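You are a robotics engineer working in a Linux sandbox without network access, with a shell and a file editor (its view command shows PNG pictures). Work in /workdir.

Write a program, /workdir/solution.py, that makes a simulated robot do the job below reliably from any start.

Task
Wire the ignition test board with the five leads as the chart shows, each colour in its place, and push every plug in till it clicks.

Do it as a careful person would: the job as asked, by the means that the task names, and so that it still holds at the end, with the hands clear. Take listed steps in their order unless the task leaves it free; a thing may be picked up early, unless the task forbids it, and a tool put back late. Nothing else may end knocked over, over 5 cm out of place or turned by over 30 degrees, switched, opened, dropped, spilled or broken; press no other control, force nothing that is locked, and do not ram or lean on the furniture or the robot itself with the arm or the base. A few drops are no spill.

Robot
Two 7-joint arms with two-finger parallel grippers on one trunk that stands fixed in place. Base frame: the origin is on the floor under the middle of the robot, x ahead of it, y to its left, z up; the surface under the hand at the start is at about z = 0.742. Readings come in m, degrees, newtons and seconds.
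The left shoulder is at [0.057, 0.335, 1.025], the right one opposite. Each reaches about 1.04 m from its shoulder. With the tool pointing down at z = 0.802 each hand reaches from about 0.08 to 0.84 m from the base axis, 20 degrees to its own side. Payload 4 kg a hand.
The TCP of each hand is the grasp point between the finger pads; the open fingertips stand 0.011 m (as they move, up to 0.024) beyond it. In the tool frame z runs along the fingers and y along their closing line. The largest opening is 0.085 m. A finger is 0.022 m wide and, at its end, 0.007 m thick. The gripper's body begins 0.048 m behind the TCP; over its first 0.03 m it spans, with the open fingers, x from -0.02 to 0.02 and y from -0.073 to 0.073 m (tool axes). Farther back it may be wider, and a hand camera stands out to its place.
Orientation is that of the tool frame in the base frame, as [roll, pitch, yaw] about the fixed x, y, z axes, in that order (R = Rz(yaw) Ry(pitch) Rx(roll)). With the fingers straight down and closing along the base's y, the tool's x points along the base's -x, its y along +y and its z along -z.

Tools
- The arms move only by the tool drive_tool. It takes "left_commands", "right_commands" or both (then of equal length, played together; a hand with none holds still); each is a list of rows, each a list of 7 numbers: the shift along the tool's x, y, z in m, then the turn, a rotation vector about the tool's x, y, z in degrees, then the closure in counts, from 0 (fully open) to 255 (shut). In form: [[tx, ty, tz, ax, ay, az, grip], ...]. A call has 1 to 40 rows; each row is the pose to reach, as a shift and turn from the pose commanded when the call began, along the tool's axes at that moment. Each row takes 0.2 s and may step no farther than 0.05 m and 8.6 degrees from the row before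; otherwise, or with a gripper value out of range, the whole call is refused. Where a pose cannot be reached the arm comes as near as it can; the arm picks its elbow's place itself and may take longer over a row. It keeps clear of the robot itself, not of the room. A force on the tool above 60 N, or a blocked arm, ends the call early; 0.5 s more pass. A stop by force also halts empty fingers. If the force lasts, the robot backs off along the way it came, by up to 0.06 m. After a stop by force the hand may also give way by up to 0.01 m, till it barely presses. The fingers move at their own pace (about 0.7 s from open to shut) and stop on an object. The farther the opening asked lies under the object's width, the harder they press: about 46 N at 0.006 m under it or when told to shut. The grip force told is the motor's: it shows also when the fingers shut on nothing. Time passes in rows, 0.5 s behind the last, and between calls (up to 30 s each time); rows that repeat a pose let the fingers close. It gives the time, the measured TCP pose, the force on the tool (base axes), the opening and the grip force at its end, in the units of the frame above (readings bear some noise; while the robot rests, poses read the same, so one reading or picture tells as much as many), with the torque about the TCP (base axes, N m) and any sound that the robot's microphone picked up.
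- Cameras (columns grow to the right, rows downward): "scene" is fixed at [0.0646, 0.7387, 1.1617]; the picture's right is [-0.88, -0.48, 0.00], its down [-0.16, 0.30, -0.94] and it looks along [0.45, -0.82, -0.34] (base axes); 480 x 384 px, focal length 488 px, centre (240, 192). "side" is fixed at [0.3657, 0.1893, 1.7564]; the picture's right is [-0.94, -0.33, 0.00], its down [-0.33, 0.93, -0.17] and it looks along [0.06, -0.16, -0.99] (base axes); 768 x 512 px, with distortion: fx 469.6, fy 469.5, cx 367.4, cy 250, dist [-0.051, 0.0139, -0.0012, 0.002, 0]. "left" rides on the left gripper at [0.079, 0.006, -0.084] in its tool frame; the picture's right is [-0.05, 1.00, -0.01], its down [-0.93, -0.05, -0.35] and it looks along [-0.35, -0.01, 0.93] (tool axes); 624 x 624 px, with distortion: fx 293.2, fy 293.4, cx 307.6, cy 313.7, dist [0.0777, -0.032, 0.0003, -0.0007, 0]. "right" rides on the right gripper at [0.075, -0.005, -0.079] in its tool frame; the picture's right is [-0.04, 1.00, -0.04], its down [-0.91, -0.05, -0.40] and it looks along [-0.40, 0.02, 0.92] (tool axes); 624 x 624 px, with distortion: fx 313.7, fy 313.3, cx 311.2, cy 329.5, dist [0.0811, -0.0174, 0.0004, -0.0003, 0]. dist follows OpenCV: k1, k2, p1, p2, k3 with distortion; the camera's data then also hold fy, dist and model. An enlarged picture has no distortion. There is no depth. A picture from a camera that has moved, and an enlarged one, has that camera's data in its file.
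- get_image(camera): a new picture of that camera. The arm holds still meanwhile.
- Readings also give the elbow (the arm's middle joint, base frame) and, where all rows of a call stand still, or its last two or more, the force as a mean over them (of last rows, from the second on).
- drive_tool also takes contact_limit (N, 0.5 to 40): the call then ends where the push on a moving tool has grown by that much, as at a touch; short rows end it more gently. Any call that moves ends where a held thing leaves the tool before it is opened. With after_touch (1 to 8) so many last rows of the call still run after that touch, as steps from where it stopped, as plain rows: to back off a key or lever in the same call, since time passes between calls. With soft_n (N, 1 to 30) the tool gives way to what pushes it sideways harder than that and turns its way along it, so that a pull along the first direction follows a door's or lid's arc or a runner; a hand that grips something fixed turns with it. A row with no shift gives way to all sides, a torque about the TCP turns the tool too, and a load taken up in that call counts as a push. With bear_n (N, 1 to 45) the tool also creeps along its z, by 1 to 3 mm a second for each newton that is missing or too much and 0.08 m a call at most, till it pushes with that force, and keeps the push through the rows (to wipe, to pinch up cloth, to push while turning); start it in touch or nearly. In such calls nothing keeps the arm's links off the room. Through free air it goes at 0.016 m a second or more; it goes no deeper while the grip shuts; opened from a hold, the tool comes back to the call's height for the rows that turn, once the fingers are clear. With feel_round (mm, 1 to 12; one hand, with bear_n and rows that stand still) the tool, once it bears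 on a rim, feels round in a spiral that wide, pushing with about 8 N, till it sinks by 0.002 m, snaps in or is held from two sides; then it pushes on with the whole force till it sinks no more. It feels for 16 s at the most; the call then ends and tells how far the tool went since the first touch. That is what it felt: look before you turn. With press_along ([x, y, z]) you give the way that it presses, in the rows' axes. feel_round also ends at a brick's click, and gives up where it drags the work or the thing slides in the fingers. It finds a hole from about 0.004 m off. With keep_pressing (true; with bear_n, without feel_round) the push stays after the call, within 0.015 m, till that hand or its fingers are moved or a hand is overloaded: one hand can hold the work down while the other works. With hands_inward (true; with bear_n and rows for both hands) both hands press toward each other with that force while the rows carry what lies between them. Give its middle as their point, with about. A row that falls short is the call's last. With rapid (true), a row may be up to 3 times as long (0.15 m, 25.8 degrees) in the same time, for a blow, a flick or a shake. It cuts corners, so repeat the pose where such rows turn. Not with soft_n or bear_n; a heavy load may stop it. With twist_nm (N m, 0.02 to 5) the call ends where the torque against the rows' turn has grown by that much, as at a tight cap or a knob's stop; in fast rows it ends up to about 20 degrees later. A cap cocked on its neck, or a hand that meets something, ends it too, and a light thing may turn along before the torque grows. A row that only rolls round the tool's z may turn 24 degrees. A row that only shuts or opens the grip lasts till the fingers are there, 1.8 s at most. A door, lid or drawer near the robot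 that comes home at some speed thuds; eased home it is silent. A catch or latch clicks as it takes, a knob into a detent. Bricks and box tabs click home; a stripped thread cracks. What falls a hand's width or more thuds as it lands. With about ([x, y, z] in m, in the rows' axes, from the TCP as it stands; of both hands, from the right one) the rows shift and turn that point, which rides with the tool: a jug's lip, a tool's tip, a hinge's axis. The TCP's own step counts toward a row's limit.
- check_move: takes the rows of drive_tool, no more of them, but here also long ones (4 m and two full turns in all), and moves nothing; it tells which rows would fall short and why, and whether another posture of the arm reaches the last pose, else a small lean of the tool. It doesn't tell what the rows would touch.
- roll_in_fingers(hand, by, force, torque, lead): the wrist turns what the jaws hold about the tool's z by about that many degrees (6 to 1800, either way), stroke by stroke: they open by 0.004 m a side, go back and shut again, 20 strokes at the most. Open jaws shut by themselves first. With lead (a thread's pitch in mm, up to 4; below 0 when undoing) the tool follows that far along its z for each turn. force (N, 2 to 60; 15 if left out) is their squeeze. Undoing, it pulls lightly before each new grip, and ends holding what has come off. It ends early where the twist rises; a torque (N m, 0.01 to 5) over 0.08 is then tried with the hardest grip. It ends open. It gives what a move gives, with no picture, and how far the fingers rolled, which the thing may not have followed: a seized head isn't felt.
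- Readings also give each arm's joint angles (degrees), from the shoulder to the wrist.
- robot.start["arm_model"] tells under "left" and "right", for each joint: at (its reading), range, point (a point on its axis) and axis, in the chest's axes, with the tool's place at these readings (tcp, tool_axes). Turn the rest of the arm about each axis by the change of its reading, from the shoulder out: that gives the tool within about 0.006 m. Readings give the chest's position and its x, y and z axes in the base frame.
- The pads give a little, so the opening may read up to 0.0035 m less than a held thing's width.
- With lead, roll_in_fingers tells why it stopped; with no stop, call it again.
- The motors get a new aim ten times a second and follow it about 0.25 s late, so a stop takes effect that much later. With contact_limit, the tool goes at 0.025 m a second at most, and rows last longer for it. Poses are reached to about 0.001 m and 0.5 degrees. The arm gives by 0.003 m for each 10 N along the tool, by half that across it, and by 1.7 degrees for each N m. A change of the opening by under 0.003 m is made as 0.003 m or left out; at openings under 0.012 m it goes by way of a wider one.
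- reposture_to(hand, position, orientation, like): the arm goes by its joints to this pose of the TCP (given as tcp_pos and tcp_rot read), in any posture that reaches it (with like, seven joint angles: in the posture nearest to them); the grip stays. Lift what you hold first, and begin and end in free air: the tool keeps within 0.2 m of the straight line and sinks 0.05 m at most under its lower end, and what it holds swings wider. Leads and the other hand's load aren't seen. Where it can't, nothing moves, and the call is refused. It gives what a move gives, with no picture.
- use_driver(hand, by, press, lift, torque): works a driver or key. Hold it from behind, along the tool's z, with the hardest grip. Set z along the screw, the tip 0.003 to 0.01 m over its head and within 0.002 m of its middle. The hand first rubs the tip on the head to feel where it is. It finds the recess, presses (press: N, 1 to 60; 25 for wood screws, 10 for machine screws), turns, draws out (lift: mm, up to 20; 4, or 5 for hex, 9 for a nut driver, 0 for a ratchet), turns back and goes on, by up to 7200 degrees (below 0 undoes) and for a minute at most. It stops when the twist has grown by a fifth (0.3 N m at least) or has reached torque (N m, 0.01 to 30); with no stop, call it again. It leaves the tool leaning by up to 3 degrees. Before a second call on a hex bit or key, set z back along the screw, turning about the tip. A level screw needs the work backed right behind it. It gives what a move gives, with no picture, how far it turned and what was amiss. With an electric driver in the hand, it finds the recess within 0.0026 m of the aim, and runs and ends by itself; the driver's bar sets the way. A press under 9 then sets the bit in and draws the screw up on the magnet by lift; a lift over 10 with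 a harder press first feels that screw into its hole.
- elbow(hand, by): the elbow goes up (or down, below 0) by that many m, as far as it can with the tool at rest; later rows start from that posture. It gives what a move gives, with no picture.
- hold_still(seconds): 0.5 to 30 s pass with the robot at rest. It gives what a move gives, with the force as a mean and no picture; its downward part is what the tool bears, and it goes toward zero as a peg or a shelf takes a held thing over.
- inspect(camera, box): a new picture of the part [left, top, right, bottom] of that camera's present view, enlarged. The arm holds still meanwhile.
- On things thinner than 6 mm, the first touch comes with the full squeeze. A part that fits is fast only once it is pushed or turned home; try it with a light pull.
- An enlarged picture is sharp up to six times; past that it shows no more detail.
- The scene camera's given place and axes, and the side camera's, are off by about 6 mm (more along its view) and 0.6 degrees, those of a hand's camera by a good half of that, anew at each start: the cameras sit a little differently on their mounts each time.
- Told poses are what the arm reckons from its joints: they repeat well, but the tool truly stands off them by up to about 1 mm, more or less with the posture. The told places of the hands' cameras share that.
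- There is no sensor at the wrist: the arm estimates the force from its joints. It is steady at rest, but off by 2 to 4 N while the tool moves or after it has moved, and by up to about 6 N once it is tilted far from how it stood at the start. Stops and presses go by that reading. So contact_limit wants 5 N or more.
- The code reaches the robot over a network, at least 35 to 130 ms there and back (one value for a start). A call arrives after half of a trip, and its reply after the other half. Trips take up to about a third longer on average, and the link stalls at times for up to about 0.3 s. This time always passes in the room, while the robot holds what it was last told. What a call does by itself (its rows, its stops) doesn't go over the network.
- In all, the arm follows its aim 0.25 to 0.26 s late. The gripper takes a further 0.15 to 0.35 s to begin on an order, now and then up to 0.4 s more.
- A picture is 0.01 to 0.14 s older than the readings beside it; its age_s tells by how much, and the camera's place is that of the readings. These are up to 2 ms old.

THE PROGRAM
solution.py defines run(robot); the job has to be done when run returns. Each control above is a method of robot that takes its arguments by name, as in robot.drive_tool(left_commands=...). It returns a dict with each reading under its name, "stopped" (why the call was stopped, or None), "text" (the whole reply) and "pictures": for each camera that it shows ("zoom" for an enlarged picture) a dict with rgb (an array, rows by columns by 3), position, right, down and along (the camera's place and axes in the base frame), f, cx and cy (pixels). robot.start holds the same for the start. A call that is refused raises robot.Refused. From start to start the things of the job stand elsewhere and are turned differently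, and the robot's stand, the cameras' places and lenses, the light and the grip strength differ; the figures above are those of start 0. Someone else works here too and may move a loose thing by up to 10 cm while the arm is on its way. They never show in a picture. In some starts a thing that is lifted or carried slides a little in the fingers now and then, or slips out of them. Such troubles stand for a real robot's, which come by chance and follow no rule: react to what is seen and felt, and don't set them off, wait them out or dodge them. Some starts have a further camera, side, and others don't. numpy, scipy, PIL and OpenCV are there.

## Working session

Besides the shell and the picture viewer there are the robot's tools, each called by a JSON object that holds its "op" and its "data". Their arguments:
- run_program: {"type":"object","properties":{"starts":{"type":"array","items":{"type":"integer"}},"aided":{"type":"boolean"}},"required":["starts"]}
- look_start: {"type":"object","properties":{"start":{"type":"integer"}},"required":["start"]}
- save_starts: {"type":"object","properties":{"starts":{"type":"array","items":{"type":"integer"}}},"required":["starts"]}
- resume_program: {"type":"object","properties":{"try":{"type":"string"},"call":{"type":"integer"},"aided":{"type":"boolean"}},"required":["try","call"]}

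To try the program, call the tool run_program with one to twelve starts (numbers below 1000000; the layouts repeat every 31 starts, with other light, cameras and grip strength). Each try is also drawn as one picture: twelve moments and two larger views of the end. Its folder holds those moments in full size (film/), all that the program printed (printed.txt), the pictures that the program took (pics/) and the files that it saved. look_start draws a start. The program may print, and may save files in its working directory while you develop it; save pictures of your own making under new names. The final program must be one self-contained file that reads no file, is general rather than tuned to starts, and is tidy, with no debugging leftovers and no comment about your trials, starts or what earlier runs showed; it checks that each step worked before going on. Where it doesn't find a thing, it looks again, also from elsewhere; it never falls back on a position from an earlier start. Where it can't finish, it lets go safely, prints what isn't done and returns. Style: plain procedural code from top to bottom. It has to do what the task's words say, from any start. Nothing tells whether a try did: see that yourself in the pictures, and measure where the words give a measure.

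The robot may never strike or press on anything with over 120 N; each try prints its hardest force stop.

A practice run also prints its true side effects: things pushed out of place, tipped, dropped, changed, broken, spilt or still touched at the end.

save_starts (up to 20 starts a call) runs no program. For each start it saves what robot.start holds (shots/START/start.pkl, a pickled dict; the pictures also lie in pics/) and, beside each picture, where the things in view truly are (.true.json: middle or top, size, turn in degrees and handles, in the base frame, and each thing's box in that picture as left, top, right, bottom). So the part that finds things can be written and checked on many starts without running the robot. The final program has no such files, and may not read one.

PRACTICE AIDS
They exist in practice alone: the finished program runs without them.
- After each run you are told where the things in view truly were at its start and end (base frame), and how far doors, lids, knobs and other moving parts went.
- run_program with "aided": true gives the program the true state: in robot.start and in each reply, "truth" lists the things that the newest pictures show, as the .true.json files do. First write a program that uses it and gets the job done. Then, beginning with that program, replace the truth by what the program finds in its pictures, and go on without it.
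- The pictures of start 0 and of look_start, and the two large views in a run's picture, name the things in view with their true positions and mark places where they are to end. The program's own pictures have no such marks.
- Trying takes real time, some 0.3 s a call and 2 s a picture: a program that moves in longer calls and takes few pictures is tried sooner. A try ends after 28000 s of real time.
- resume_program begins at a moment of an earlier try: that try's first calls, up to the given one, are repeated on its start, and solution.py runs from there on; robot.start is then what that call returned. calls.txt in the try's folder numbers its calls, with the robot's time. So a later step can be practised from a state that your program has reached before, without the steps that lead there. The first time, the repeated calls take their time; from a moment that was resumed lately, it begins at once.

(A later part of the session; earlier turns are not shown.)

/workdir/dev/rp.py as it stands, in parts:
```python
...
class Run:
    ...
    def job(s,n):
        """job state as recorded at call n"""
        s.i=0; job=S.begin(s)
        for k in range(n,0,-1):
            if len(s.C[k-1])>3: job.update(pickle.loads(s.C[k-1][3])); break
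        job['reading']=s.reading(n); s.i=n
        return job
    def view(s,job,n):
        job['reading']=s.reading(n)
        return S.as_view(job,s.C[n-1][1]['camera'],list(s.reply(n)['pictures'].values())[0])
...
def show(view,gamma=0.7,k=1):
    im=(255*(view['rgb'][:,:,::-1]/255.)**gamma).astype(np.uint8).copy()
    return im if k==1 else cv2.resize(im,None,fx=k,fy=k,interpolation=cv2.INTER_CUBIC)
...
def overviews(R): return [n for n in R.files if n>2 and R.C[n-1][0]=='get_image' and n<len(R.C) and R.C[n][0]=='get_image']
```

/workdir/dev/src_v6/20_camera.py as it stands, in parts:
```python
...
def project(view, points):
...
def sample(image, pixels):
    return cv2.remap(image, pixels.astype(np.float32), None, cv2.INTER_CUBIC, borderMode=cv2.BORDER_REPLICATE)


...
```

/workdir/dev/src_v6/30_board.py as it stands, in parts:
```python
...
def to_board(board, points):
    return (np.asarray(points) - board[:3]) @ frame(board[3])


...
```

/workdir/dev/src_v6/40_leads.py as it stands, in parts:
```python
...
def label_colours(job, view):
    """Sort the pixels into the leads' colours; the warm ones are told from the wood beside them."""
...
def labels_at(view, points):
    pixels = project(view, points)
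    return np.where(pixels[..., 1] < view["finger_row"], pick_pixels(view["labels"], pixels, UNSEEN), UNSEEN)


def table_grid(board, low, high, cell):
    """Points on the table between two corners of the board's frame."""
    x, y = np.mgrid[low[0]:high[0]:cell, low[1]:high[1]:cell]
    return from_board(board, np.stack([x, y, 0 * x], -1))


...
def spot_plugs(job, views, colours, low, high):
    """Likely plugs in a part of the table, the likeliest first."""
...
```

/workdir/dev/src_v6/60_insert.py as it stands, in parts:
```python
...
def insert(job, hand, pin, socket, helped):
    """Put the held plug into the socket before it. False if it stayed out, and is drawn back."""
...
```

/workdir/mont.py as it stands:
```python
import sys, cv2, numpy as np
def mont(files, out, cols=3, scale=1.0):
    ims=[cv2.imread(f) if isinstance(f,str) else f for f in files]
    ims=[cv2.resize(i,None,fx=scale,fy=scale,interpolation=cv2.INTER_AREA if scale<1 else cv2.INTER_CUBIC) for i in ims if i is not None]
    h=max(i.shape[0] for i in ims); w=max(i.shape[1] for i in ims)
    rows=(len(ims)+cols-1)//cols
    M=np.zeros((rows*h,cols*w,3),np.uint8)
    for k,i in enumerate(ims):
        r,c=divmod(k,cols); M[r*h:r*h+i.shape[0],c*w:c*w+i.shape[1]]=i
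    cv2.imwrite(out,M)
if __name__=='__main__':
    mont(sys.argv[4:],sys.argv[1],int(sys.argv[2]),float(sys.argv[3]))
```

```bash
cd /workdir && cat src/50_grip.py
```

```text
# ---------------------------------------------------------------- gripping

def hand_at(pose, opening=0.026):
    """Points on the outside of a hand in this pose."""
    boxes = [((-0.011, 0.011), opening / 2 + 0.015, (-0.02, 0.024)),
             ((-0.018, 0.018), opening / 2 + 0.035, (-0.04, -0.02)), ((-0.020, 0.020), 0.068, (-0.09, -0.05)),
             ((-0.039, 0.039), 0.04, (-0.25, -0.10)), ((-0.056, -0.03), 0.018, (-0.125, -0.083)),
             ((0.06, 0.105), 0.028, (-0.12, -0.075)), ((0.04, 0.088), 0.048, (-0.17, -0.143))]
    grid = np.mgrid[0:1:3j, -1:1:5j, 0:1:4j].reshape(3, -1).T
    points = [grid * [xs[1] - xs[0], half, zs[1] - zs[0]] + [xs[0], 0, zs[0]] for xs, half, zs in boxes]
    return pose[0] + np.vstack(points) @ pose[1].T


def board_clearance(job, points, boxes=BOARD_BOXES):
    points, boxes = to_board(job["board"], points)[:, None], boxes * job["board"][4]
    return np.maximum(boxes[:, 0] - points, points - boxes[:, 1]).max(2).min()


def can_turn_to(job, hand, point, yaw):
    inward = -SIDES[hand] * yaw_of(point - job["shoulder"][hand])
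    return -172 < SIDES[hand] * yaw < 140 - 0.7 * inward


def clash(beads, tip, axes, opening, margin):
    """How much lead lies in the way of fingers that come down to tip and close."""
    x, y, z = ((beads[:, :3] - tip) @ axes).T
    radius = beads[:, 3]
    outer = opening / 2 + np.where(z - radius < -0.006, 2 * PAD_THICK, PAD_THICK)
    depth = np.min([PAD_HALF + margin - np.abs(x), outer + margin - np.abs(y), 0.0003 - z], axis=0) + radius
    beside = np.abs(y) > opening / 2 + PAD_THICK
    return (np.clip(depth / 0.0015, 0, 1) * np.where(beside & (radius < 0.003), 0.05, 1)).sum()


def beads_around(job, plug, beads):
    """The beads near a plug that are neither it nor the beginning of its cord."""
    size = job["board"][4]
    along, left, up = in_plug(plug["pose"] * [1, 1, 1, 1, 1, 0], beads[:, :3]).T
    behind = np.maximum(-along - (BODY_HALF + TAIL_LENGTH) * size, 0)
    own = ((beads[:, 4] == plug["colour"]) & (along < BODY_HALF * size + 0.003) & (behind < 0.015)
           & (np.abs(left) < BODY_RADIUS * size + 0.0008) & (np.abs(up) < 0.025))
    return beads[~own & (np.hypot(along, left) < 0.06)]


def insertion_pose(job, socket, tilt):
    """About where the hand is when it has pushed a plug home."""
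    axes = tool_axes(job["board"][3], tilt)
    return socket_points(job["board"])[socket] - 0.012 * heading(job["board"][3]) - FINGERTIP * axes[:, 2], axes


def can_push(job, hand, socket, tilt):
    """Whether this hand reaches a socket and leaves the other hand room to hold the board."""
    return (SOCKETS[socket] * SIDES[hand] > -0.125
            and stretch(job, hand, insertion_pose(job, socket, tilt)) < WRIST_REACH - 0.022)


def push_effort(job, hand, socket):
    return 3 * stretch(job, hand, insertion_pose(job, socket, 9)) - 4 * SOCKETS[socket] * SIDES[hand]


def pusher_for(job, socket):
    return min(SIDES, key=lambda hand: (not can_push(job, hand, socket, 24), push_effort(job, hand, socket)))


def plan_grip(job, hand, plug, beads, socket=None, margin=0.0012):
    """The best grip on a plug's body, fit for that socket if one is given."""
    table, size = job["board"][2], job["board"][4]
    middle, (yaw, pitch, roll) = plug["pose"][:3], plug["pose"][3:]
    if not can_turn_to(job, hand, middle, yaw):
        return None
    beads = beads_around(job, plug, beads)
    width = 2 * size * (BODY_ROUND + (BODY_RADIUS - BODY_ROUND) * np.abs(heading(roll)).sum())
    best = None
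    for lean, lean_cost in ((9, 0), (6, 0.4), (16, 0.6), (24, 1.5)):
        tilt = float(np.clip(lean + pitch, -20, 35))
        axes = tool_axes(yaw, tilt)
        if socket is not None and not (5 < tilt - pitch < 30 and can_push(job, hand, socket, tilt - pitch)):
            continue
        corner = PAD_HALF * abs(np.sin(np.radians(tilt)))
        for back, back_cost in ((0.003, 0), (0.007, 0.6), (0.011, 1.6)):
            centre = middle + (BODY_HALF * size - PAD_HALF - back) * heading(yaw, pitch)
            pose = centre - (FINGERTIP - 0.004) * axes[:, 2], axes
            if stretch(job, hand, pose) > WRIST_REACH - 0.012 or board_clearance(job, hand_at(pose)) < 0.002:
                continue
            deepest = min(centre[2] - table - corner - 0.0008, 0.006)
            for depth in {deepest, min(deepest, 0.003), min(deepest, centre[2] - table - corner - 0.0042 * size)}:
                if depth < -0.0003:
                    continue
                for gap, shift in ((0.006, 0), (0.004, 0), (0.002, 0), (0.004, 0.0022), (0.004, -0.0022)):
                    tip = centre - depth * UP + shift * axes[:, 1]
                    blocked = clash(beads, tip, axes, width + 2 * gap, margin)
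                    cost = (lean_cost + back_cost + 0.7 * blocked + 150 * (0.006 - gap + abs(shift))
                            + 500 * max(0.0028 - depth, 0) - 20 * depth - 30 * abs(shift))
                    if best is None or cost < best["cost"]:
                        best = {"cost": cost, "blocked": blocked, "tip": tip, "axes": axes, "shift": shift,
                                "opening": width + 2 * gap, "depth": depth, "tilt": tilt, "yaw": yaw}
    return best


def plan_cord_grip(job, hand, plug, from_far_end):
    """The best grip on a plug's cord, close to the plug (or to the cord's far end)."""
    table, beads = job["board"][2], job["scene"]["beads"]
    cord, run = trace_cord(beads, plug)
    if from_far_end:
        cord, run = cord[::-1], 0.04 + run[-1] - run[::-1]
    best = None
    for ahead in run[(run > 0.027) & (run < min(0.19, run[-1] - 0.008))]:
        piece = cord[np.abs(run - ahead) < 0.012]
        middle = piece.mean(0)
        others = beads[np.linalg.norm(beads[:, :2] - middle[:2], axis=1) < 0.04]
        apart = cKDTree(cord[np.abs(run - ahead) < 0.025, :2]).query(others[:, :2])[0]
        others = others[(others[:, 4] != plug["colour"]) | (apart > 0.0045)]
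        effort = (25 * ahead + 4 * np.linalg.norm(middle - job["shoulder"][hand])
                  + 8 * setbacks(job, dict(plug, pose=middle), "cord"))
        for turn, height in itertools.product((0, 180), {-0.0004, max(piece[:, 2].min() - table - 0.007, -0.0004)}):
            yaw = wrap(yaw_of(piece[0] - piece[-1]) + turn)
            axes = tool_axes(yaw, 0)
            low = np.r_[middle[:2], table + height]
            pose = low + FINGERTIP * UP, axes
            if (not can_turn_to(job, hand, low, yaw) or stretch(job, hand, pose) > WRIST_REACH - 0.012
                    or board_clearance(job, hand_at(pose)) < 0.004):
                continue
            for opening, shift in ((0.017, 0), (0.013, 0), (0.013, 0.003), (0.013, -0.003)):
                tip = low + shift * axes[:, 1]
                blocked = clash(others, tip, axes, opening, 0.001) + 9 * (shift != 0 and ahead < 0.037)
                cost = effort + 0.7 * blocked + turn / 180 + 80 * (0.017 - opening + abs(shift) + height)
                if best is None or cost < best["cost"]:
                    best = {"cost": cost, "blocked": blocked, "tip": tip, "axes": axes, "opening": opening,
                            "ahead": ahead, "turn": turn, "hand": hand}
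    return best


def feel_table(job, hand):
    """Touch a free spot of the table, to know the height of the fingertips."""
    spot = free_spot(job, from_board(job["board"], [-0.13, 0.12 * SIDES[hand], 0]), [hand])
    axes = tool_axes(job["board"][3], 0)
    job["grip"][hand] = closure(0.014)
    rest(job, OTHER[hand])
    if not travel(job, hand, (spot + (FINGERTIP + 0.008) * UP, axes)):
        return
    if not drive(job, hand, [(spot + (FINGERTIP - 0.006) * UP, axes)], 0.0007, contact_limit=5):
        offset = pose_of(job, hand)[0][2] - spot[2] - FINGERTIP
        log('touch', hand, spot, offset, force_of(job, hand))  #DEV
        if abs(offset) < 0.003:
            job["tip_offset"][hand] = offset
    move(job, hand, [(spot + (FINGERTIP + 0.05) * UP, axes)])


def rate_spots(job, wish, hands, ignored):
    """Points of the table before the board, and how crowded, far from the wished one or out of reach each is."""
    grid = table_grid(job["board"], (-0.28, -0.34), (-0.04, 0.40), 0.002)
    seen = np.array([labels_at(view, grid + 0.002 * UP) for view in job["scene"]["views"]])
    seen[seen == ignored] = TABLE
    bare = cv2.morphologyEx((seen == TABLE).any(0).astype(np.uint8), cv2.MORPH_CLOSE, disc(3)) > (seen >= 0).any(0)
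    room = ndimage.distance_transform_edt(np.pad(bare, 1))[21:-21, 21:-21].ravel() * 0.002
    spots = grid[20:-20, 20:-20].reshape(-1, 3)
    cost = np.linalg.norm(spots - wish, axis=1) - np.interp(room, [0, 0.025, 0.04], [0, 0.25, 0.32])
    for hand in hands:
        cost += 20 * np.maximum(np.linalg.norm((spots - job["shoulder"][hand])[:, :2], axis=1) - 0.68, 0)
    return spots, cost


def free_spot(job, wish, hands, other_end=None, ignored=TABLE):
    """A roomy point of the table, near the wished one and in reach of the hands and the lead."""
    spots, cost = rate_spots(job, wish, hands, ignored)
    if other_end is not None:
        cost += 10 * np.maximum(np.linalg.norm(spots - other_end, axis=1) - 0.25, 0)
    return spots[cost.argmin()]


def hover(job, hand, grip):
    """Bring the open fingers over a grip."""
    job["grip"][hand] = closure(grip["opening"])
    return travel(job, hand, (grip["tip"] - (FINGERTIP + 0.05) * grip["axes"][:, 2], grip["axes"]))


def close_on(job, hand, grip):
    """Come down along the fingers and shut them: the width held, or None if the way was barred."""
    axes = grip["axes"]
    point = grip["tip"] - FINGERTIP * axes[:, 2] + job["tip_offset"][hand] * UP
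    if drive(job, hand, [(point - 0.014 * axes[:, 2], axes)], 0.005, contact_limit=7):
        trim(job, hand, point - 0.014 * axes[:, 2], np.zeros(3), 0.0008)
        aim = job["aim"][hand][0] + 0.014 * axes[:, 2]
        if drive(job, hand, [(aim, axes)], 0.002, contact_limit=6):
            trim(job, hand, point, np.zeros(3), 0.0008)
    short = (point - pose_of(job, hand)[0]) @ axes[:, 2]
    log('down', (pose_of(job, hand)[0] - point) @ axes * 1000, force_of(job, hand))  #DEV
    return set_opening(job, hand, 0) if short < 0.0025 else None


def let_go(job, hand, opening=0.022, then=0.055):
    """Open the fingers a little and draw them back along their length, opening on so that nothing stays wedged."""
    set_opening(job, hand, max(opening, job["reading"][hand + "_width"] + 0.004))
    point, axes = job["aim"][hand]
    if then > opening:
        drive(job, hand, [(point - 0.01 * axes[:, 2], axes)], 0.005)
        set_opening(job, hand, then)
    drive(job, hand, [within_reach(job, hand, (point - 0.06 * axes[:, 2], axes))], 0.015)


def body_width(job, roll):
    return 2 * BODY_RADIUS * job["board"][4] * np.abs(heading(roll)).sum()


def holds_body(job, hand):
    return body_width(job, 0) - 0.0016 < job["reading"][hand + "_width"] < body_width(job, 45) + 0.001


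def held_roll(job, hand):
    """How far a plug's body is rolled between the fingers: 0 is held by two faces, 45 by two edges."""
    return min((0, 15, 25, 45), key=lambda roll: abs(body_width(job, roll) - 0.0004 - job["reading"][hand + "_width"]))


def fit_held(job, view, held, slide=0.0, turn=0.0, with_pin=True):
    """Fit the plug in the fingers, beginning from where it was, slid and turned so much."""
    tcp, axes = view["tool"]
    middle, rolled = held["middle"] + [slide, 0, 0], [0, 0, held["twist"] * held_roll(job, view["hand"])]
    turned = axes @ Rotation.from_euler("y", turn, degrees=True).as_matrix() @ held["axes"]
    angles = Rotation.from_matrix(turned).as_euler("ZYX", degrees=True) * [1, -1, 1] + rolled

    def doubts(pose):
        return np.r_[((pose[:3] - tcp) @ axes - middle) / [0.002, 0.001, 0.001],
                     turn_between(turned, frame(*pose[3:] - rolled)) / [0.3, 4, 0.3]]

    plug = {"colour": held["colour"], "pose": np.r_[tcp + axes @ middle, angles]}
    plug = fit_plug(job, [view], plug, doubts, (0.003, 0.0015, 0.001, 0.0005), with_pin)
    pin = from_plug(plug["pose"], [(BODY_HALF + PIN_LENGTH) * job["board"][4], 0, 0])
    return dict(held, middle=(plug["pose"][:3] - tcp) @ axes, pin=(pin - tcp) @ axes,
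                axes=axes.T @ frame(*plug["pose"][3:] - rolled), support=plug["support"])


def held_plug(job, hand, held):
    """Measure how the plug sits in the fingers: its middle, pin's end and axes in the tool frame."""
    if not holds_body(job, hand):
        return None
    tcp, axes = pose_of(job, hand)
    view = label_colours(job, look_at(job, hand, tcp + axes @ held["middle"], 0.032))
    best = {"support": 0.0}
    for slide, turn in ((0, 0), (0.004, 0), (-0.004, 0), (0, 14), (0, -14), (0.008, 0), (0, 28), (0, -28)):
        best = max(fit_held(job, view, held, slide, turn), best, key=lambda fit: fit["support"])
        if best["support"] > 0.7:
            break
    log('held', best['middle'] * 1000, 'lean', lean_of(best), 'was', held['middle'] * 1000, lean_of(held), 'support', best['support'])  #DEV
    return best if best["support"] > 0.5 else None


def lean_of(held):
    """The hand's tilt that makes the held plug level."""
    return np.degrees(np.arctan2(held["axes"][2, 0], -held["axes"][0, 0]))


def laying_tilt(held):
    return np.clip(lean_of(held), -10, 25)


def pick_up(job, hand, plug, grip):
    """Grip a plug's body and lift it: how it sits in the fingers, or None with the hand empty."""
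    if not hover(job, hand, grip):
        return None
    view = label_colours(job, look_at(job, hand, plug["pose"][:3], 0.045))
    seen = fit_plug(job, [view], plug, lambda pose: (pose - plug["pose"]) / [0.001, 0.001, 0.0001, 2, 0.3, 0.3])
    shift = (seen["pose"][:3] - plug["pose"][:3]) @ grip["axes"]
    log('again', shift * 1000, seen['pose'][3] - plug['pose'][3], seen['support'])  #DEV
    if seen["support"] < 0.3 or np.linalg.norm(shift) > 0.004:
        return None
    width = close_on(job, hand, dict(grip, tip=grip["tip"] + shift[1] * grip["axes"][:, 1]))
    log('width', width)  #DEV
    roll = (plug["pose"][5] + 45) % 90 - 45
    if width is None or not holds_body(job, hand) or min(abs(width - body_width(job, r)) for r in (0, roll, 45)) > 0.0016:
        let_go(job, hand, grip["opening"])
        return None
    tcp, axes = pose_of(job, hand)
    middle = (plug["pose"][:3] + job["tip_offset"][hand] * UP - tcp) @ axes * [1, 0, 1]
    held = {"colour": plug["colour"], "middle": middle, "axes": axes.T @ frame(grip["yaw"], plug["pose"][4]),
            "twist": 1 if roll > 0 else -1}
    held["pin"] = middle + (BODY_HALF + PIN_LENGTH) * job["board"][4] * held["axes"][:, 0]

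    # A pin that lies under a cord is first drawn straight back.
    along, left, up = in_plug(plug["pose"] * [1, 1, 1, 1, 1, 0], job["scene"]["beads"][:, :3]).T
    covered = ((along > 0.016) & (along < 0.032) & (np.abs(left) < 0.005) & (up > 0)).sum() > 2
    point = job["aim"][hand][0]
    if covered:
        point = point - 0.022 * heading(grip["yaw"])
        drive(job, hand, [(point, grip["axes"])], 0.003, contact_limit=8)
    drive(job, hand, [(point - 0.025 * grip["axes"][:, 2], grip["axes"])], 0.005, contact_limit=10)
    return held


def carry(job, hand, goal, other_end, slack=0.28, lowest=0.07):
    """Take a lead's end to a pose, high enough for its cord to clear the others. False if it pulls."""
    board = job["board"]
    begin, begin_axes = job["aim"][hand]
    for top in (min(0.03 + 1.3 * np.linalg.norm((goal[0] - begin)[:2]), 0.22), 0):
        way = []
        for part in np.linspace(0, 1, 6):
            local = to_board(board, begin + part * (goal[0] - begin))
            local[0] = min(local[0], -0.10)
            apart = 0.2 if other_end is None else np.linalg.norm((from_board(board, local) - other_end)[:2])
            local[2] = FINGERTIP + max(min(np.sqrt(max(slack ** 2 - apart ** 2, 0)), top), lowest)
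            way.append(within_reach(job, hand, (from_board(board, local), axes_between(begin_axes, goal[1], part))))
        if can_follow(job, hand, way + [goal]):
            break
    return move(job, hand, way + [goal], 0.02, contact_limit=8)


def hanging_pose(job, hand, foot, height, trail):
    """The pose from which a lead, trailing the fingers so far, hangs down on a point of the table."""
    yaw = np.clip(yaw_of(foot - job["shoulder"][hand]), -50, 50)
    return unfolded(job, hand, foot + trail * heading(yaw) + height * UP, tool_axes(yaw, 45))


def lift_out(job, hand, height, trail):
    """Draw the held lead up, out from under the others, till it hangs free. False if it catches."""
    point, axes = job["aim"][hand]
    into, left, _ = to_board(job["board"], point)
    top = hanging_pose(job, hand, from_board(job["board"], [np.clip(into, -0.15, -0.09), left, 0]), height, trail)
    low = point + 0.1 * UP
    way = [within_reach(job, hand, (low + part * (top[0] - low), axes_between(axes, top[1], part)))
           for part in np.linspace(0, 1, 5)]
    return move(job, hand, way, 0.02, contact_limit=9)


def lay_out(job, hand, colour, goal, socket, ahead=0.0, turn=0):
    """Lift a loose lead clear and come down to a pose so that its far plug ends ready for a socket.

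    That plug lands first, on a free spot; the cord is then drawn away from the board and laid in a bow.
    """
    board = job["board"]
    length, trail = HANGING_LENGTH * board[4] - ahead, -0.06 if turn else 0.045
    if not lift_out(job, hand, length + 0.055, trail):
        return False
    end = to_board(board, goal[0] + FINGERTIP * goal[1][:, 2])
    wish = from_board(board, [-0.10, SOCKETS[socket] * board[4], 0])
    spots, cost = rate_spots(job, wish, {hand, pusher_for(job, socket)}, colour)
    into, left, _ = to_board(board, spots).T
    apart = np.abs(left - end[1])
    cost += 20 * (np.abs(into - np.clip(into, -0.17, -0.085)) + np.abs(apart - np.clip(apart, 0.08, 0.24)))
    into, left = into[cost.argmin()], left[cost.argmin()]
    log('layout', into, left, cost.min())  #DEV
    top = hanging_pose(job, hand, from_board(board, [into + 0.03, left, 0]), length + 0.055, trail)
    depth = max((length - into - abs(left - end[1])) / 2, 0.12)
    corners = np.array([to_board(board, top[0] + FINGERTIP * top[1][:, 2])[:2], [-depth, left], [-depth, end[1]], end[:2]])
    run = np.r_[0, np.cumsum(np.linalg.norm(np.diff(corners, axis=0), axis=1))]
    way = []
    for corner, part in zip(corners, run / run[-1]):
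        axes = axes_between(top[1], goal[1], min(1.5 * part, 1))
        tip = from_board(board, [*corner, length + part * (end[2] - length)])
        way.append(unfolded(job, hand, tip, axes))
    return move(job, hand, [top] * 4 + way + [goal], 0.02, contact_limit=9)


def lay_down(job, hand, wish, hands, other_end, ahead=0.0, turn=0, tilt=0.0):
    """Lay a plug on a free spot, pointing to the board, and let go. It is held ahead of the fingers so far."""
    board = job["board"]
    spot = free_spot(job, wish, hands, other_end)

    def awkwardness(yaw):
        fingers = spot - ahead * heading(yaw)
        apart = 0 if other_end is None else np.linalg.norm(fingers - other_end)
        return (abs(yaw - board[3]) / 60 + 60 * max(-0.24 - to_board(board, fingers)[0], 0)
                + 60 * max(apart + ahead - 0.31, 0) + 9 * (not can_turn_to(job, hand, fingers, wrap(yaw + turn))))

    yaw = min(board[3] + np.arange(-75, 76, 15), key=awkwardness)
    axes = tool_axes(wrap(yaw + turn), tilt)
    above = within_reach(job, hand, (spot - 0.4 * ahead * heading(yaw) + (FINGERTIP + 0.04 + ahead) * UP, axes))
    down = spot - ahead * heading(yaw) + (FINGERTIP + 0.006) * UP
    log('lay', to_board(board, spot), yaw)  #DEV
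    if not carry(job, hand, above, other_end, 0.28 - ahead, 0.04 + ahead):
        point, axes = job["aim"][hand]
        into, left, _ = to_board(board, point)
        down = from_board(board, [np.clip(into, -0.28, -0.09), left, FINGERTIP + 0.008])
    drive(job, hand, [within_reach(job, hand, (down, axes))], 0.008, contact_limit=7)
    let_go(job, hand)


def spread_out(job, hand, colour, socket, ahead=0.0, turn=0, tilt=0.0):
    """Lay a whole lead anew, on top of the others, and let go."""
    wish = from_board(job["board"], [-0.12, SOCKETS[socket] + 0.15 * SIDES[hand], 0])
    spot = free_spot(job, wish, [hand], None, colour) - min(ahead, 0.06) * heading(job["board"][3])
    axes = tool_axes(job["board"][3], tilt)
    if lay_out(job, hand, colour, (spot + (FINGERTIP + 0.04) * UP, axes), socket, ahead, turn):
        drive(job, hand, [(spot + (FINGERTIP + 0.006) * UP, axes)], 0.008, contact_limit=7)
        let_go(job, hand)
    else:
        lay_down(job, hand, job["aim"][hand][0], [hand], None, ahead, turn, tilt)


def choose_cord_grip(job, plug, from_far_end):
    """A grip on a plug's cord that is still the best once its place has been seen from near."""
    seen_at = [] if from_far_end else [plug["pose"][:3] - 0.015 * heading(plug["pose"][3])]
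    while True:
        grips = [plan_cord_grip(job, hand, plug, from_far_end) for hand in SIDES]
        grip = min(filter(None, grips), default=None, key=lambda grip: grip["cost"])
        if grip is None or len(seen_at) > 3 or any(np.linalg.norm(grip["tip"] - at) < 0.045 for at in seen_at):
            return grip
        close_look(job, grip["hand"], grip["tip"])
        seen_at.append(grip["tip"])


def draw_clear(job, plug, socket, other_end, from_far_end=False):
    """Lift a lead by its cord, near a plug, and lay it so that a plug can be gripped."""
    grip = choose_cord_grip(job, plug, from_far_end)
    log('cord grip', grip and {a: b for a, b in grip.items() if a != 'axes'})  #DEV
    if grip is None:
        return
    hand = grip["hand"]
    note_setback(job, dict(plug, pose=grip["tip"]), "cord")
    rest(job, OTHER[hand])
    if not hover(job, hand, grip):
        return
    width = close_on(job, hand, grip)
    log('cord width', width)  #DEV
    if width is None or width > 0.0145:
        let_go(job, hand, grip["opening"])
    elif other_end is None:
        spread_out(job, hand, plug["colour"], socket, grip["ahead"], grip["turn"])
    else:
        lay_down(job, hand, grip["tip"], {hand, pusher_for(job, socket)}, other_end, grip["ahead"], grip["turn"])
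```

```bash
cd /workdir && python3 dev/story.py runs/037* 2>&1 | cut -c1-900 | head -60; cat dev/lg.sh; cat dev/rp.py; cat t/lim.py
```

```text
== runs/037_start15
65 y(-68,160,10 y4) 0l out(-100,112 c-0.32) *
121 y(-100,138,10 y19) 2l *
177 g(-64,318,6 y27) 5l out(-128,80 c-0.06) *
234 g(-106,96,6 y79) 9r blocked cord 2.4 lay(-156,84 y12)
267 g(-126,126,6 y42) 9r slid1.5 STOP@318 the arm was blocked (hand WEAK@319 *
342 r(-82,48,6 y-71) 8r width None missed
370 o(-202,-100,10 y34) 7r out(-106,-8 c-0.29) *
428 o(-98,2,6 y50) 6r *
484 r(-70,78,10 y-56) 8r blocked
501 b(-50,-100,6 y27) 3r blocked cord 3.1 lay(-104,-168 y12)
533 b(-74,-54,10 y19) 3l blocked cord 2.7 out(-126,70 c-0.29)
565 b(-102,48,10 y49) 3l width 0.0156 out(-140,280 c-0.21) *
628 b(-148,266,10 y34) 1l *
686 r(-90,54,28 y-71) 8r out(-100,-212 c-0.32) *
742 r(-98,-182,10 y-48) 10r slid1.3 STOP@795 the arm was blocked (hand WEAK@796 * SEATS
== runs/037_start32
62 y(-82,160,6 y0) 0l out(-96,138 c-0.31) *
118 y(-136,150,6 y-105) 2l *
181 b(-72,-80,6 y15) 3l out(-132,166 c-0.21) *
243 b(-130,170,6 y98) 1l * STOP@289 the force on the tool pas BOARD SEATS
362 r(-110,52,6 y-16) 8r out(-128,-238 c-0.29) *
423 r(-164,-258,6 y-16) 10r lay(-130,-224 y29)
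455 r(-118,-234,6 y14) 10r lay(-126,-186 y29)
487 r(-122,-202,6 y22) 10r STOP@521 the arm was blocked (hand WEAK@522 *
545 g(-108,248,6 y-38) 5l out(-126,80 c-0.03) *
609 g(-132,122,6 y89) 9r lay(-134,-192 y29)
645 g(-116,-198,6 y-8) 9r width 0.0172 STOP@681 the arm was blocked (hand *
703 o(-204,-148,6 y-98) 7r blocked
720 o(-188,-160,6 y-83) 7r blocked
737 o(-202,-148,6 y-98) 7r blocked cord 2.3 out(-152,-50 c-0.25)
774 o(-150,-204,6 y89) 7r width 0.0140 out(-124,-18 c-0.29) slid1.3 *
853 o(-92,56,6 y67) 6r * SEATS
== runs/037_start33
60 y(-42,118,10 y-7) 2l out(-122,262 c-0.29) *
119 y(-126,232,10 y45) 0l blocked cord 3.1 lay(-204,216 y53)
157 y(-216,222,10 y90) 0l blocked cord 2.5 lay(-184,170 y38)
196 y(-202,178,16 y75) 0l width 0.0155 *
257 b(-54,-132,10 y-67) 3r out(-158,290 c-0.19) *
317 b(-150,258,10 y67) 1l blocked cord 3.1 lay(-240,60 y-83)
356 b(-152,118,10 y-15) 1l *
419 o(-80,-158,10 y-15) 7r out(-162,-8 c-0.25) *
478 o(-144,-20,16 y97) 6r *
537 r(-40,-28,6 y-45) 8r blocked cord 3.1 out(-100,-126 c-0.32)
576 g(-112,272,6 y37) 5r out(-98,-196 c-0.30) *
635 g(-110,-190,6 y-38) 9r *
693 r(-108,-288,6 y-15) 10r out(-94,-114 c-0.25) *
754 r(-106,-90,10 y22) 8r lay(-148,-178 y-8)
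792 r(-154,-284,6 y-143) 8r unseen
809 r(-40,-222,10 y15) 8r unseen
826 r(-178,-290,10 y-173) 8r unseen
843 r(-128,-256,10 y37) 8r unseen
860 r(-100,-246,6 y15) 8r unseen
877 r(-50,-224,10 y22) 8r unseen
894 r(-208,-278,10 y-83) 8r unseen
911 r(-114,-138,10 y22) 8r blocked cord 6.5 lay(-128,-202 y-8)
942 r(-112,-130,6 y37) 8r * SEATS
== runs/037_start35
62 y(-160,206,11 y-3) 0l out(-100,122 c-0.32) felt8.2 *
121 y(-104,128,11 y-33) 2l * felt13.6
#!/bin/bash
# dev/lg.sh RUN from to  (call numbers)
awk -v a=${2:-0} -v b=${3:-99999} '{n=substr($1,2)+0} n>=a && n<=b' /workdir/runs/$1/log.txt | grep -v "] push \|] truth${4:+\\|$4}" | sed "s/array(//g; s/np.float64//g; s/  */ /g; s/stopped in row//; s/the force on the tool changed by as much.*/limit/; s/'//g; s/\(\.[0-9][0-9][0-9]\)[0-9]*/\1/g; s/\([1-9][0-9]*\.[0-9]\)[0-9]*/\1/g" | cut -c1-170
import pickle,glob,os,sys,types,cv2,numpy as np
sys.path.insert(0,'/workdir'); sys.path.insert(0,'/workdir/dev')
import sol as S
from mont import mont
np.set_printoptions(precision=4,suppress=True,linewidth=200)
class Refused(Exception): pass
class Run:
    def __init__(s,d):
        s.d=d if d.startswith('runs') else 'runs/'+d
        s.start,s.C=pickle.load(open(s.d+'/calls.pkl','rb'))
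        f=[x for x in sorted(glob.glob(s.d+'/pics/*.png'),key=lambda x:int(os.path.basename(x).split('_')[0])) if not os.path.basename(x).startswith('000')]
        pc=[i+1 for i,c in enumerate(s.C) if isinstance(c[2],dict) and c[2].get('pictures')]
        s.files=dict(zip(pc,f[len(f)-len(pc):])); s.i=0; s.Refused=Refused
    def reply(s,n):
        r=s.C[n-1][2]
        if isinstance(r,str): raise Refused(r)
        r=dict(r)
        if n in s.files: r['pictures']={k:dict(p,rgb=cv2.imread(s.files[n])[:,:,::-1].copy()) for k,p in r['pictures'].items()}
        return r
    def __getattr__(s,name):
        def call(**kw):
            s.i+=1; assert s.C[s.i-1][0]==name,(s.i,name,s.C[s.i-1][0]); return s.reply(s.i)
        return call
    def reading(s,n):
        for k in range(n,0,-1):
            r=s.C[k-1][2]
            if isinstance(r,dict) and 'left_tcp_pos' in r: return r
        return s.start
    def job(s,n):
        """job state as recorded at call n"""
        s.i=0; job=S.begin(s)
        for k in range(n,0,-1):
            if len(s.C[k-1])>3: job.update(pickle.loads(s.C[k-1][3])); break
        job['reading']=s.reading(n); s.i=n
        return job
    def view(s,job,n):
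        job['reading']=s.reading(n)
        return S.as_view(job,s.C[n-1][1]['camera'],list(s.reply(n)['pictures'].values())[0])
    def truth(s,n): return s.C[n-1][2].get('truth',[])
def show(view,gamma=0.7,k=1):
    im=(255*(view['rgb'][:,:,::-1]/255.)**gamma).astype(np.uint8).copy()
    return im if k==1 else cv2.resize(im,None,fx=k,fy=k,interpolation=cv2.INTER_CUBIC)
def dots(im,px,col=(255,0,255),r=1,k=1):
    for p in np.reshape(px,(-1,2)):
        if abs(p).max()<5000: cv2.circle(im,(int(round((p[0]+.5)*k-.5)),int(round((p[1]+.5)*k-.5))),r,col,-1 if r<3 else 1)
    return im
def text(im,t):
    cv2.putText(im,str(t),(5,28),0,0.9,(0,0,0),4); cv2.putText(im,str(t),(5,28),0,0.9,(255,255,255),2); return im
def plug_over(im,job,view,pose,col=(255,0,255)):
    pts,_,_=S.outline(view,pose,S.plug_parts(job['board'][4])); return dots(im,S.project(view,S.from_plug(pose,pts)),col)
def plane(view,o,a,b,ra,rb,res,grid=0.005):
    A,B=np.meshgrid(np.arange(ra[0],ra[1],res),np.arange(rb[0],rb[1],res))
    uv=S.project(view,np.array(o)+A[...,None]*np.array(a)+B[...,None]*np.array(b)).astype(np.float32)
    im=cv2.remap(show(view),uv[...,0],uv[...,1],cv2.INTER_CUBIC)
    if grid:
        ov=im.copy()
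        for k in range(int(np.ceil(ra[0]/grid)),int(ra[1]/grid)+1):
            x=int(round((k*grid-ra[0])/res)); cv2.line(ov,(x,0),(x,im.shape[0]),(0,0,255) if k==0 else (0,255,255),1); cv2.putText(im,str(round(k*grid*1000)),(x-8,12),0,.4,(255,0,0),1)
        for k in range(int(np.ceil(rb[0]/grid)),int(rb[1]/grid)+1):
            y=int(round((k*grid-rb[0])/res)); cv2.line(ov,(0,y),(im.shape[1],y),(0,0,255) if k==0 else (0,255,255),1); cv2.putText(im,str(round(k*grid*1000)),(0,y+4),0,.4,(255,0,0),1)
        im=cv2.addWeighted(im,.7,ov,.3,0)
    return im
def top(view,board,res=0.0011,z=0.006):
    return plane(view,S.from_board(board,[0,0,z]),-S.heading(board[3]+90),-S.heading(board[3]),(-0.42,0.36),(-0.03,0.36),res,0)
def tops(R,job,n,res=0.0011):
    a,b=[top(R.view(job,k),job['board'],res) for k in (n,n+1)]
    w=a.shape[1]//2; a[:,w:]=b[:,w:]; return text(a,n)
def overviews(R): return [n for n in R.files if n>2 and R.C[n-1][0]=='get_image' and n<len(R.C) and R.C[n][0]=='get_image']


_work = work_on
def work_on(job, colour):
    _DBG['n'] = _DBG.get('n', 0) + 1
    if _DBG['n'] > LIMIT: raise StopIteration
    _work(job, colour)
_wire = wire
def wire(job):
    try: _wire(job)
    except StopIteration: log('LIMIT')
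LIMIT = 26
```

```bash
cd /workdir && python3 dev/story.py runs/037_start3[5-8] runs/037_start4* 2>&1 | cut -c1-200
```

```text
== runs/037_start35
62 y(-160,206,11 y-3) 0l out(-100,122 c-0.32) felt8.2 *
121 y(-104,128,11 y-33) 2l * felt13.6
177 g(-96,280,6 y19) 5l out(-112,-136 c-0.22) *
238 g(-128,-114,6 y-11) 9r * felt13.7
292 b(-78,-88,6 y27) 3l out(-100,194 c-0.32) *
352 b(-130,192,11 y87) 1l *
410 o(-100,-238,6 y-48) 7r out(-128,20 c-0.23) *
467 o(-132,4,6 y57) 6r * felt13.9
517 r(-76,74,6 y12) 8r out(-100,-234 c-0.32) *
573 r(-104,-260,6 y-26) 10r * felt13.6 SEATS
== runs/037_start36
62 b(-30,-16,6 y10) 3l out(-134,186 c-0.25) *
123 b(-186,194,6 y137) 1r lay(-222,164 y10)
155 b(-216,180,6 y40) 1l width 0.0173 lay(-142,184 y10)
195 b(-140,184,12 y10) 1l width 0.0176 *
254 o(-98,-90,6 y40) 7r out(-100,-20 c-0.30) * STOP@303 the force on the tool pas BOARD SEATS
340 o(-156,-62,6 y144) 6r *
397 g(-244,300,6 y-13) 5l out(-100,-200 c-0.32) *
454 g(-136,-180,6 y-21) 9r * BOARD SEATS BOARD SEATS
611 y(-228,248,6 y39) 0l out(-86,34 c-0.23) STOP@647 the arm was blocked (hand WEAK@648 *
674 y(-108,54,12 y-36) 2l blocked cord 0.0 lay(-130,200 y-6)
705 y(-110,56,12 y-36) 2l blocked cord 0.0 lay(-128,200 y-6)
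735 y(-108,54,12 y-36) 2l blocked cord 1.9 lay(-128,200 y-6)
765 y(-120,178,6 y-51) 2l *
825 r(-110,84,6 y47) 8r out(-100,-242 c-0.32) *
900 r(-128,-232,6 y-104) 10r * SEATS
== runs/037_start38
62 y(-200,-26,6 y-33) 2l out(-96,260 c-0.31) *
120 y(-136,278,6 y27) 0l *
181 g(-92,200,6 y-33) 5l out(-86,-154 c-0.25) *
241 g(-94,-142,11 y-33) 9r *
301 r(-104,-44,11 y-33) 8r lay(-82,-98 y5)
338 r(-76,-98,11 y-10) 8r out(-112,-244 c-0.28) *
400 r(-158,-232,11 y-70) 10r *
457 b(-140,-90,6 y12) 3l blocked
474 b(-134,-112,6 y5) 3l blocked
491 o(-74,-276,6 y12) 7r out(-116,14 c-0.26) STOP@528 the force on the tool pas WEAK@529 BOARD SEATS
599 o(-114,-42,16 y13) 7r blocked
616 o(-182,114,6 y43) 6r out(-170,-132 c-0.20) felt6.9 *
677 o(-158,-158,6 y-17) 7r *
735 b(-234,-12,22 y13) 3l blocked cord 2.0 out(-146,94 c-0.26)
766 b(-148,78,6 y20) 1l out(-86,74 c-0.31) * BOARD SEATS
866 b(-124,52,6 y-25) 3l * SEATS
== runs/037_start41
65 y(-58,182,6 y23) 0l out(-100,128 c-0.32) *
123 y(-128,154,6 y-30) 2l *
181 b(-104,-178,6 y-7) 3l out(-86,228 c-0.28) * BOARD SEATS
281 b(-122,244,12 y-22) 1l blocked cord 2.0 lay(-130,304 y8) BOARD SEATS
346 b(-144,306,12 y105) 1l *
406 r(-80,-146,6 y-22) 8r out(-88,-272 c-0.28) * STOP@451 the force on the tool pas HEARD@451 pop lay(-140,-166 y8) BOARD SEATS
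518 g(-146,246,6 y-35) 5l lay(-118,-0 y18)
556 o(-182,-176,6 y40) 7r out(-100,-20 c-0.30) *
615 o(-114,-8,6 y101) 6r *
674 r(-148,-216,6 y26) 10r out(-100,-144 c-0.32) STOP@714 the arm was blocked (hand WEAK@715 *
738 r(-142,-150,6 y34) 8r STOP@776 the arm was blocked (hand WEAK@777 *
799 g(-152,240,6 y-41) 5l blocked
816 g(-48,400,6 y26) 5l out(-156,80 c-0.03) *
879 g(-188,94,6 y94) 9r STOP@915 the arm was blocked (hand WEAK@916 * SEATS
== runs/037_start42
70 y(-84,130,11 y-19) 2l out(-98,256 c-0.32) *
127 y(-108,250,11 y-4) 0l width 0.0160 *
187 g(-140,190,6 y-72) 5l blocked
204 b(-46,-106,6 y-27) 3l out(-86,214 c-0.25) *
264 b(-100,210,11 y-19) 1l *
324 r(-72,-54,11 y-4) 8r out(-138,-286 c-0.25) *
386 r(-164,-284,6 y-87) 10r *
447 g(-156,224,6 y101) 5l blocked
464 o(-102,-252,6 y-42) 7r blocked
483 o(-80,-232,6 y-27) 7r blocked
500 g(-134,202,6 y71) 5l blocked
517 o(-102,-250,6 y-34) 7r blocked cord 2.9 out(-100,-86 c-0.31)
558 o(-70,-94,6 y26) 7r out(-100,-12 c-0.29) *
619 o(-112,-18,6 y78) 6r *
676 g(-158,224,6 y101) 5l blocked cord 3.2 out(-100,0 c-0.32)
715 g(-90,52,6 y-42) 5r out(-102,-182 c-0.30) *
776 g(-142,-170,6 y-57) 9r * SEATS
== runs/037_start43
62 y(-46,142,6 y7) 2l out(-100,212 c-0.29) *
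122 y(-104,240,6 y7) 0l blocked cord 6.5 lay(-124,190 y-8)
152 y(-74,244,10 y15) 0l blocked cord 2.5 lay(-102,188 y-8)
182 y(-92,206,6 y-8) 0l felt5.5 *
246 b(-60,-88,6 y7) 3l out(-98,180 c-0.32) *
307 b(-104,182,6 y21) 1l *
366 o(-56,-158,6 y-38) 7r out(-86,30 c-0.24) slid1.3 *
443 o(-102,4,10 y37) 6r blocked cord 2.1 lay(-174,-36 y-8)
473 o(-184,-10,6 y37) 6r *
532 r(-76,-20,6 y-23) 8r out(-100,-216 c-0.32) lay(-118,-144 y-8)
569 r(-124,-204,6 y-38) 10r out(-100,-132 c-0.31) *
630 r(-68,-148,6 y60) 8r *
693 g(-44,328,6 y-8) 5l out(-146,-238 c-0.24) *
755 g(-136,-208,6 y-61) 9r * SEATS
== runs/037_start45
62 g(-178,132,6 y-21) 5l out(-142,-106 c-0.21) *
120 g(-156,-90,6 y-44) 9r *
180 y(-42,110,6 y61) 2l out(-100,266 c-0.32) *
243 y(-126,268,6 y106) 0l * BOARD SEATS
338 b(-182,-208,6 y-44) 3l out(-140,250 c-0.25) helped True True False lay(-118,82 y1) BOARD SEATS
441 b(-280,160,6 y37) 1l out(-100,82 c-0.32) *
500 b(-102,84,6 y-45) 3l *
559 r(-162,-112,6 y-8) 10r blocked
576 r(-174,-100,24 y-23) 8r blocked cord 7.3 out(-94,-134 c-0.31)
608 o(-104,-268,6 y-0) 7r out(-160,-12 c-0.25) *
661 o(-164,-30,6 y45) 6l blocked cord 1.3 lay(-206,-8 y53)
703 o(-210,-8,6 y53) 6r blocked cord 6.9 lay(-214,48 y-7)
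739 o(-216,58,6 y45) 6l blocked cord 6.9 lay(-212,-8 y-7)
769 o(-196,24,11 y23) 6l width 0.0172 *
827 r(-180,-102,6 y-97) 10r width 0.0172 out(-88,-148 c-0.28) felt9.0 *
883 r(-178,-90,11 y-82) 8r blocked cord None
913 r(-174,-100,6 y-82) 8r width 0.0139 missed
941 r(-14,-246,6 y-15) 8r unseen BOARD SEATS
999 r(-172,-102,6 y-83) 8r width 0.0139 missed
1028 r(-170,-102,6 y-83) 8r missed cord 0.3 lay(-182,-164 y-8)
1062 r(-162,-96,11 y-68) 8r blocked cord None
1090 r(-160,-98,6 y-68) 8r blocked cord 0.7 lay(-178,-170 y52)
1122 r(-162,-186,11 y15) 8r width 0.0168 * SEATS
```

```bash
cd /workdir && cat v/lab.py; dev/lg.sh 037_start33 780 915 | grep -v "close\|stands" | head -40; python3 v/lab.py 037_start33:788
```

```text
import sys; sys.path.insert(0,'dev')
from rp import *
PAL={0:(0,0,255),1:(0,140,255),2:(0,255,255),3:(0,200,0),4:(255,60,0),-1:(120,140,150),-2:(30,30,30)}
ims=[]
for a in sys.argv[1:]:
    d,n=a.split(':'); n=int(n); R=Run(d); job=R.job(n)
    v=S.label_colours(job,R.view(job,n)); im=show(v); lab=np.zeros_like(im)
    for k,c in PAL.items(): lab[v['labels']==k]=c
    ims.append(np.vstack([cv2.resize(text(im,n),(500,500)),cv2.resize(lab,(500,500),interpolation=cv2.INTER_AREA)]))
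cv2.imwrite('v/a.png',np.hstack(ims))
[792] scene r1.4 r1.3 r1.3 r1.3 r1.0 r1.2 r1.2 r1.2 r1.2 r1.1 r0.99
[792] TAKE red [-0.154 -0.284 0.005] -142.5 8 right
[801] setback unseen
[809] scene r1.5 r1.4 r1.4 r1.4 r1.2 r1.3 r1.3 r1.3 r1.3 r1.2 r1.2 r1.1 r1.1
[809] TAKE red [-0.04 -0.222 0.010] 14.9 8 right
[818] setback unseen
[826] scene r1.3 y1.0 r1.0 r1.1 b1.2 r1.2 r1.1 y0.91 r1.0
[826] TAKE red [-0.178 -0.29 0.010] -172.5 8 right
[835] setback unseen
[843] scene r1.4 r1.4 r1.3 r1.3 r1.2 r1.2 r1.1 r1.2 r1.0 r1.1
[843] TAKE red [-0.128 -0.256 0.010] 37.4 8 right
[852] setback unseen
[860] scene r1.4 r1.4 r1.3 r1.3 r1.2 r1.2 r1.2 r1.2 r0.98
[860] TAKE red [-0.1 -0.246 0.005] 14.9 8 right
[869] setback unseen
[877] scene r1.4 r1.4 r1.4 r1.4 r1.3 r1.3 r1.3 r1.3 r1.3 r1.3 r1.2
[877] TAKE red [-0.05 -0.224 0.010] 22.4 8 right
[886] setback unseen
[894] scene r1.3 y1.0 r1.3 r1.2 r1.2 r0.83 b0.97 y0.87 r1.0
[894] TAKE red [-0.208 -0.278 0.010] -82.5 8 right
[903] setback unseen
[911] scene r1.4 r1.3 r1.3 r1.3 r1.2 r1.2 r1.2 r1.2 r1.2 r1.2 r1.1
[911] TAKE red [-0.114 -0.138 0.010] 22.4 8 rightTraceback (most recent call last):
  File "/workdir/v/lab.py", line 7, in <module>
    v=S.label_colours(job,R.view(job,n)); im=show(v); lab=np.zeros_like(im)
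                          ~~~~~~^^^^^^^
  File "/workdir/dev/rp.py", line 38, in view
    return S.as_view(job,s.C[n-1][1]['camera'],list(s.reply(n)['pictures'].values())[0])
                         ~~~~~~~~~~~^^^^^^^^^^
KeyError: 'camera'
```

```bash
cd /workdir && python3 -c "
import sys; sys.path.insert(0,'dev')
from rp import *
R=Run('037_start33'); print(overviews(R))"; python3 v/lab.py 037_start33:790 037_start33:807 037_start33:824
```

```text
[39, 57, 116, 154, 193, 254, 314, 353, 416, 475, 534, 573, 632, 690, 751, 789, 806, 823, 840, 857, 874, 891, 908, 939]
```

View /workdir/v/a.png

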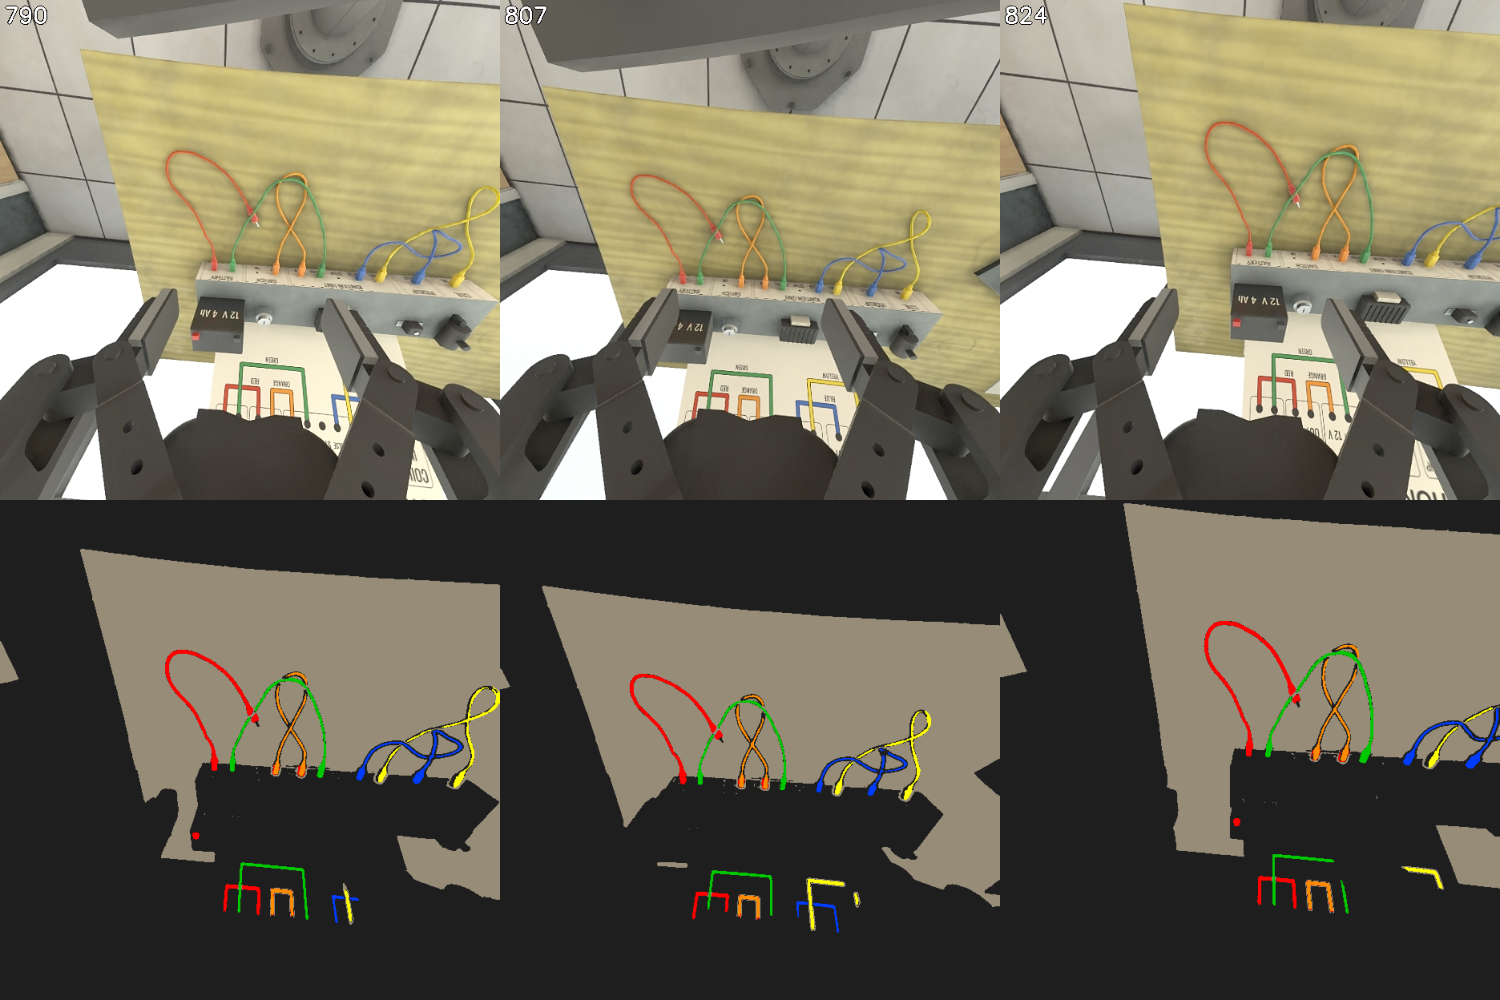

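```bash
cd /workdir && cat > v/w.py <<'E'
import sys; sys.path.insert(0,'dev')
from rp import *
PAL={0:(0,0,255),1:(0,140,255),2:(0,255,255),3:(0,200,0),4:(255,60,0),-1:(120,140,150),-2:(30,30,30),-3:(255,255,255)}
R=Run('037_start33'); n=789; job=R.job(n)
vs=[S.label_colours(job,R.view(job,k)) for k in (n,n+1)]
g=S.table_grid(job['board'],(-0.26,-0.34),(0.0,-0.08),0.0005)
row=[];row2=[]
for v in vs:
    L=S.labels_at(v,g+0.006*S.UP); im=np.zeros(L.shape+(3,),np.uint8)
    for k,c in PAL.items(): im[L==k]=c
    row.append(im); row2.append(S.sample(show(v,1),S.project(v,g+0.006*S.UP)))
cv2.imwrite('v/a.png',np.vstack([np.hstack(row2),np.hstack(row)]))
for p in S.spot_plugs(job,vs,range(5),(-0.44,-0.5),(0.05,0.56)): print(p['colour'],round(p['score'],2),S.to_board(job['board'],p['pose'][:3]))
print(job['board'],job['wood'])
E
python3 v/w.py
```

```text
0 1.34 [-0.016  -0.212   0.0279]
3 1.34 [-0.014  -0.176   0.0279]
3 1.3 [-0.016   0.      0.0279]
1 1.3 [-0.014  -0.036   0.0279]
1 1.15 [-0.012  -0.086   0.0279]
4 1.12 [-0.014   0.076   0.0279]
4 1.1 [-0.014   0.176   0.0279]
0 1.08 [-0.024   0.464   0.0056]
0 1.07 [-0.048   0.438   0.0056]
0 1.03 [-0.154  -0.284   0.0056]
0 0.97 [-0.186  -0.29    0.0056]
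0 0.96 [-0.1    -0.244   0.0102]
0 0.95 [-0.13   -0.26    0.0056]
0 0.91 [-0.046  -0.212   0.0279]
0 0.87 [-0.21   -0.276   0.0102]
0 0.86 [-0.196  -0.204   0.0102]
0 0.84 [-0.214  -0.242   0.0102]
2 0.84 [-0.014   0.116   0.0279]
0 0.83 [-0.136  -0.156   0.0056]
2 0.82 [-0.026   0.24    0.0353]
0 0.79 [-0.114  -0.138   0.0102]
0 0.73 [-0.068  -0.226   0.0214]
[ 0.5569 -0.1497  0.7427 -7.5987  0.9286] [177.0007 161.2558  92.2811]
```

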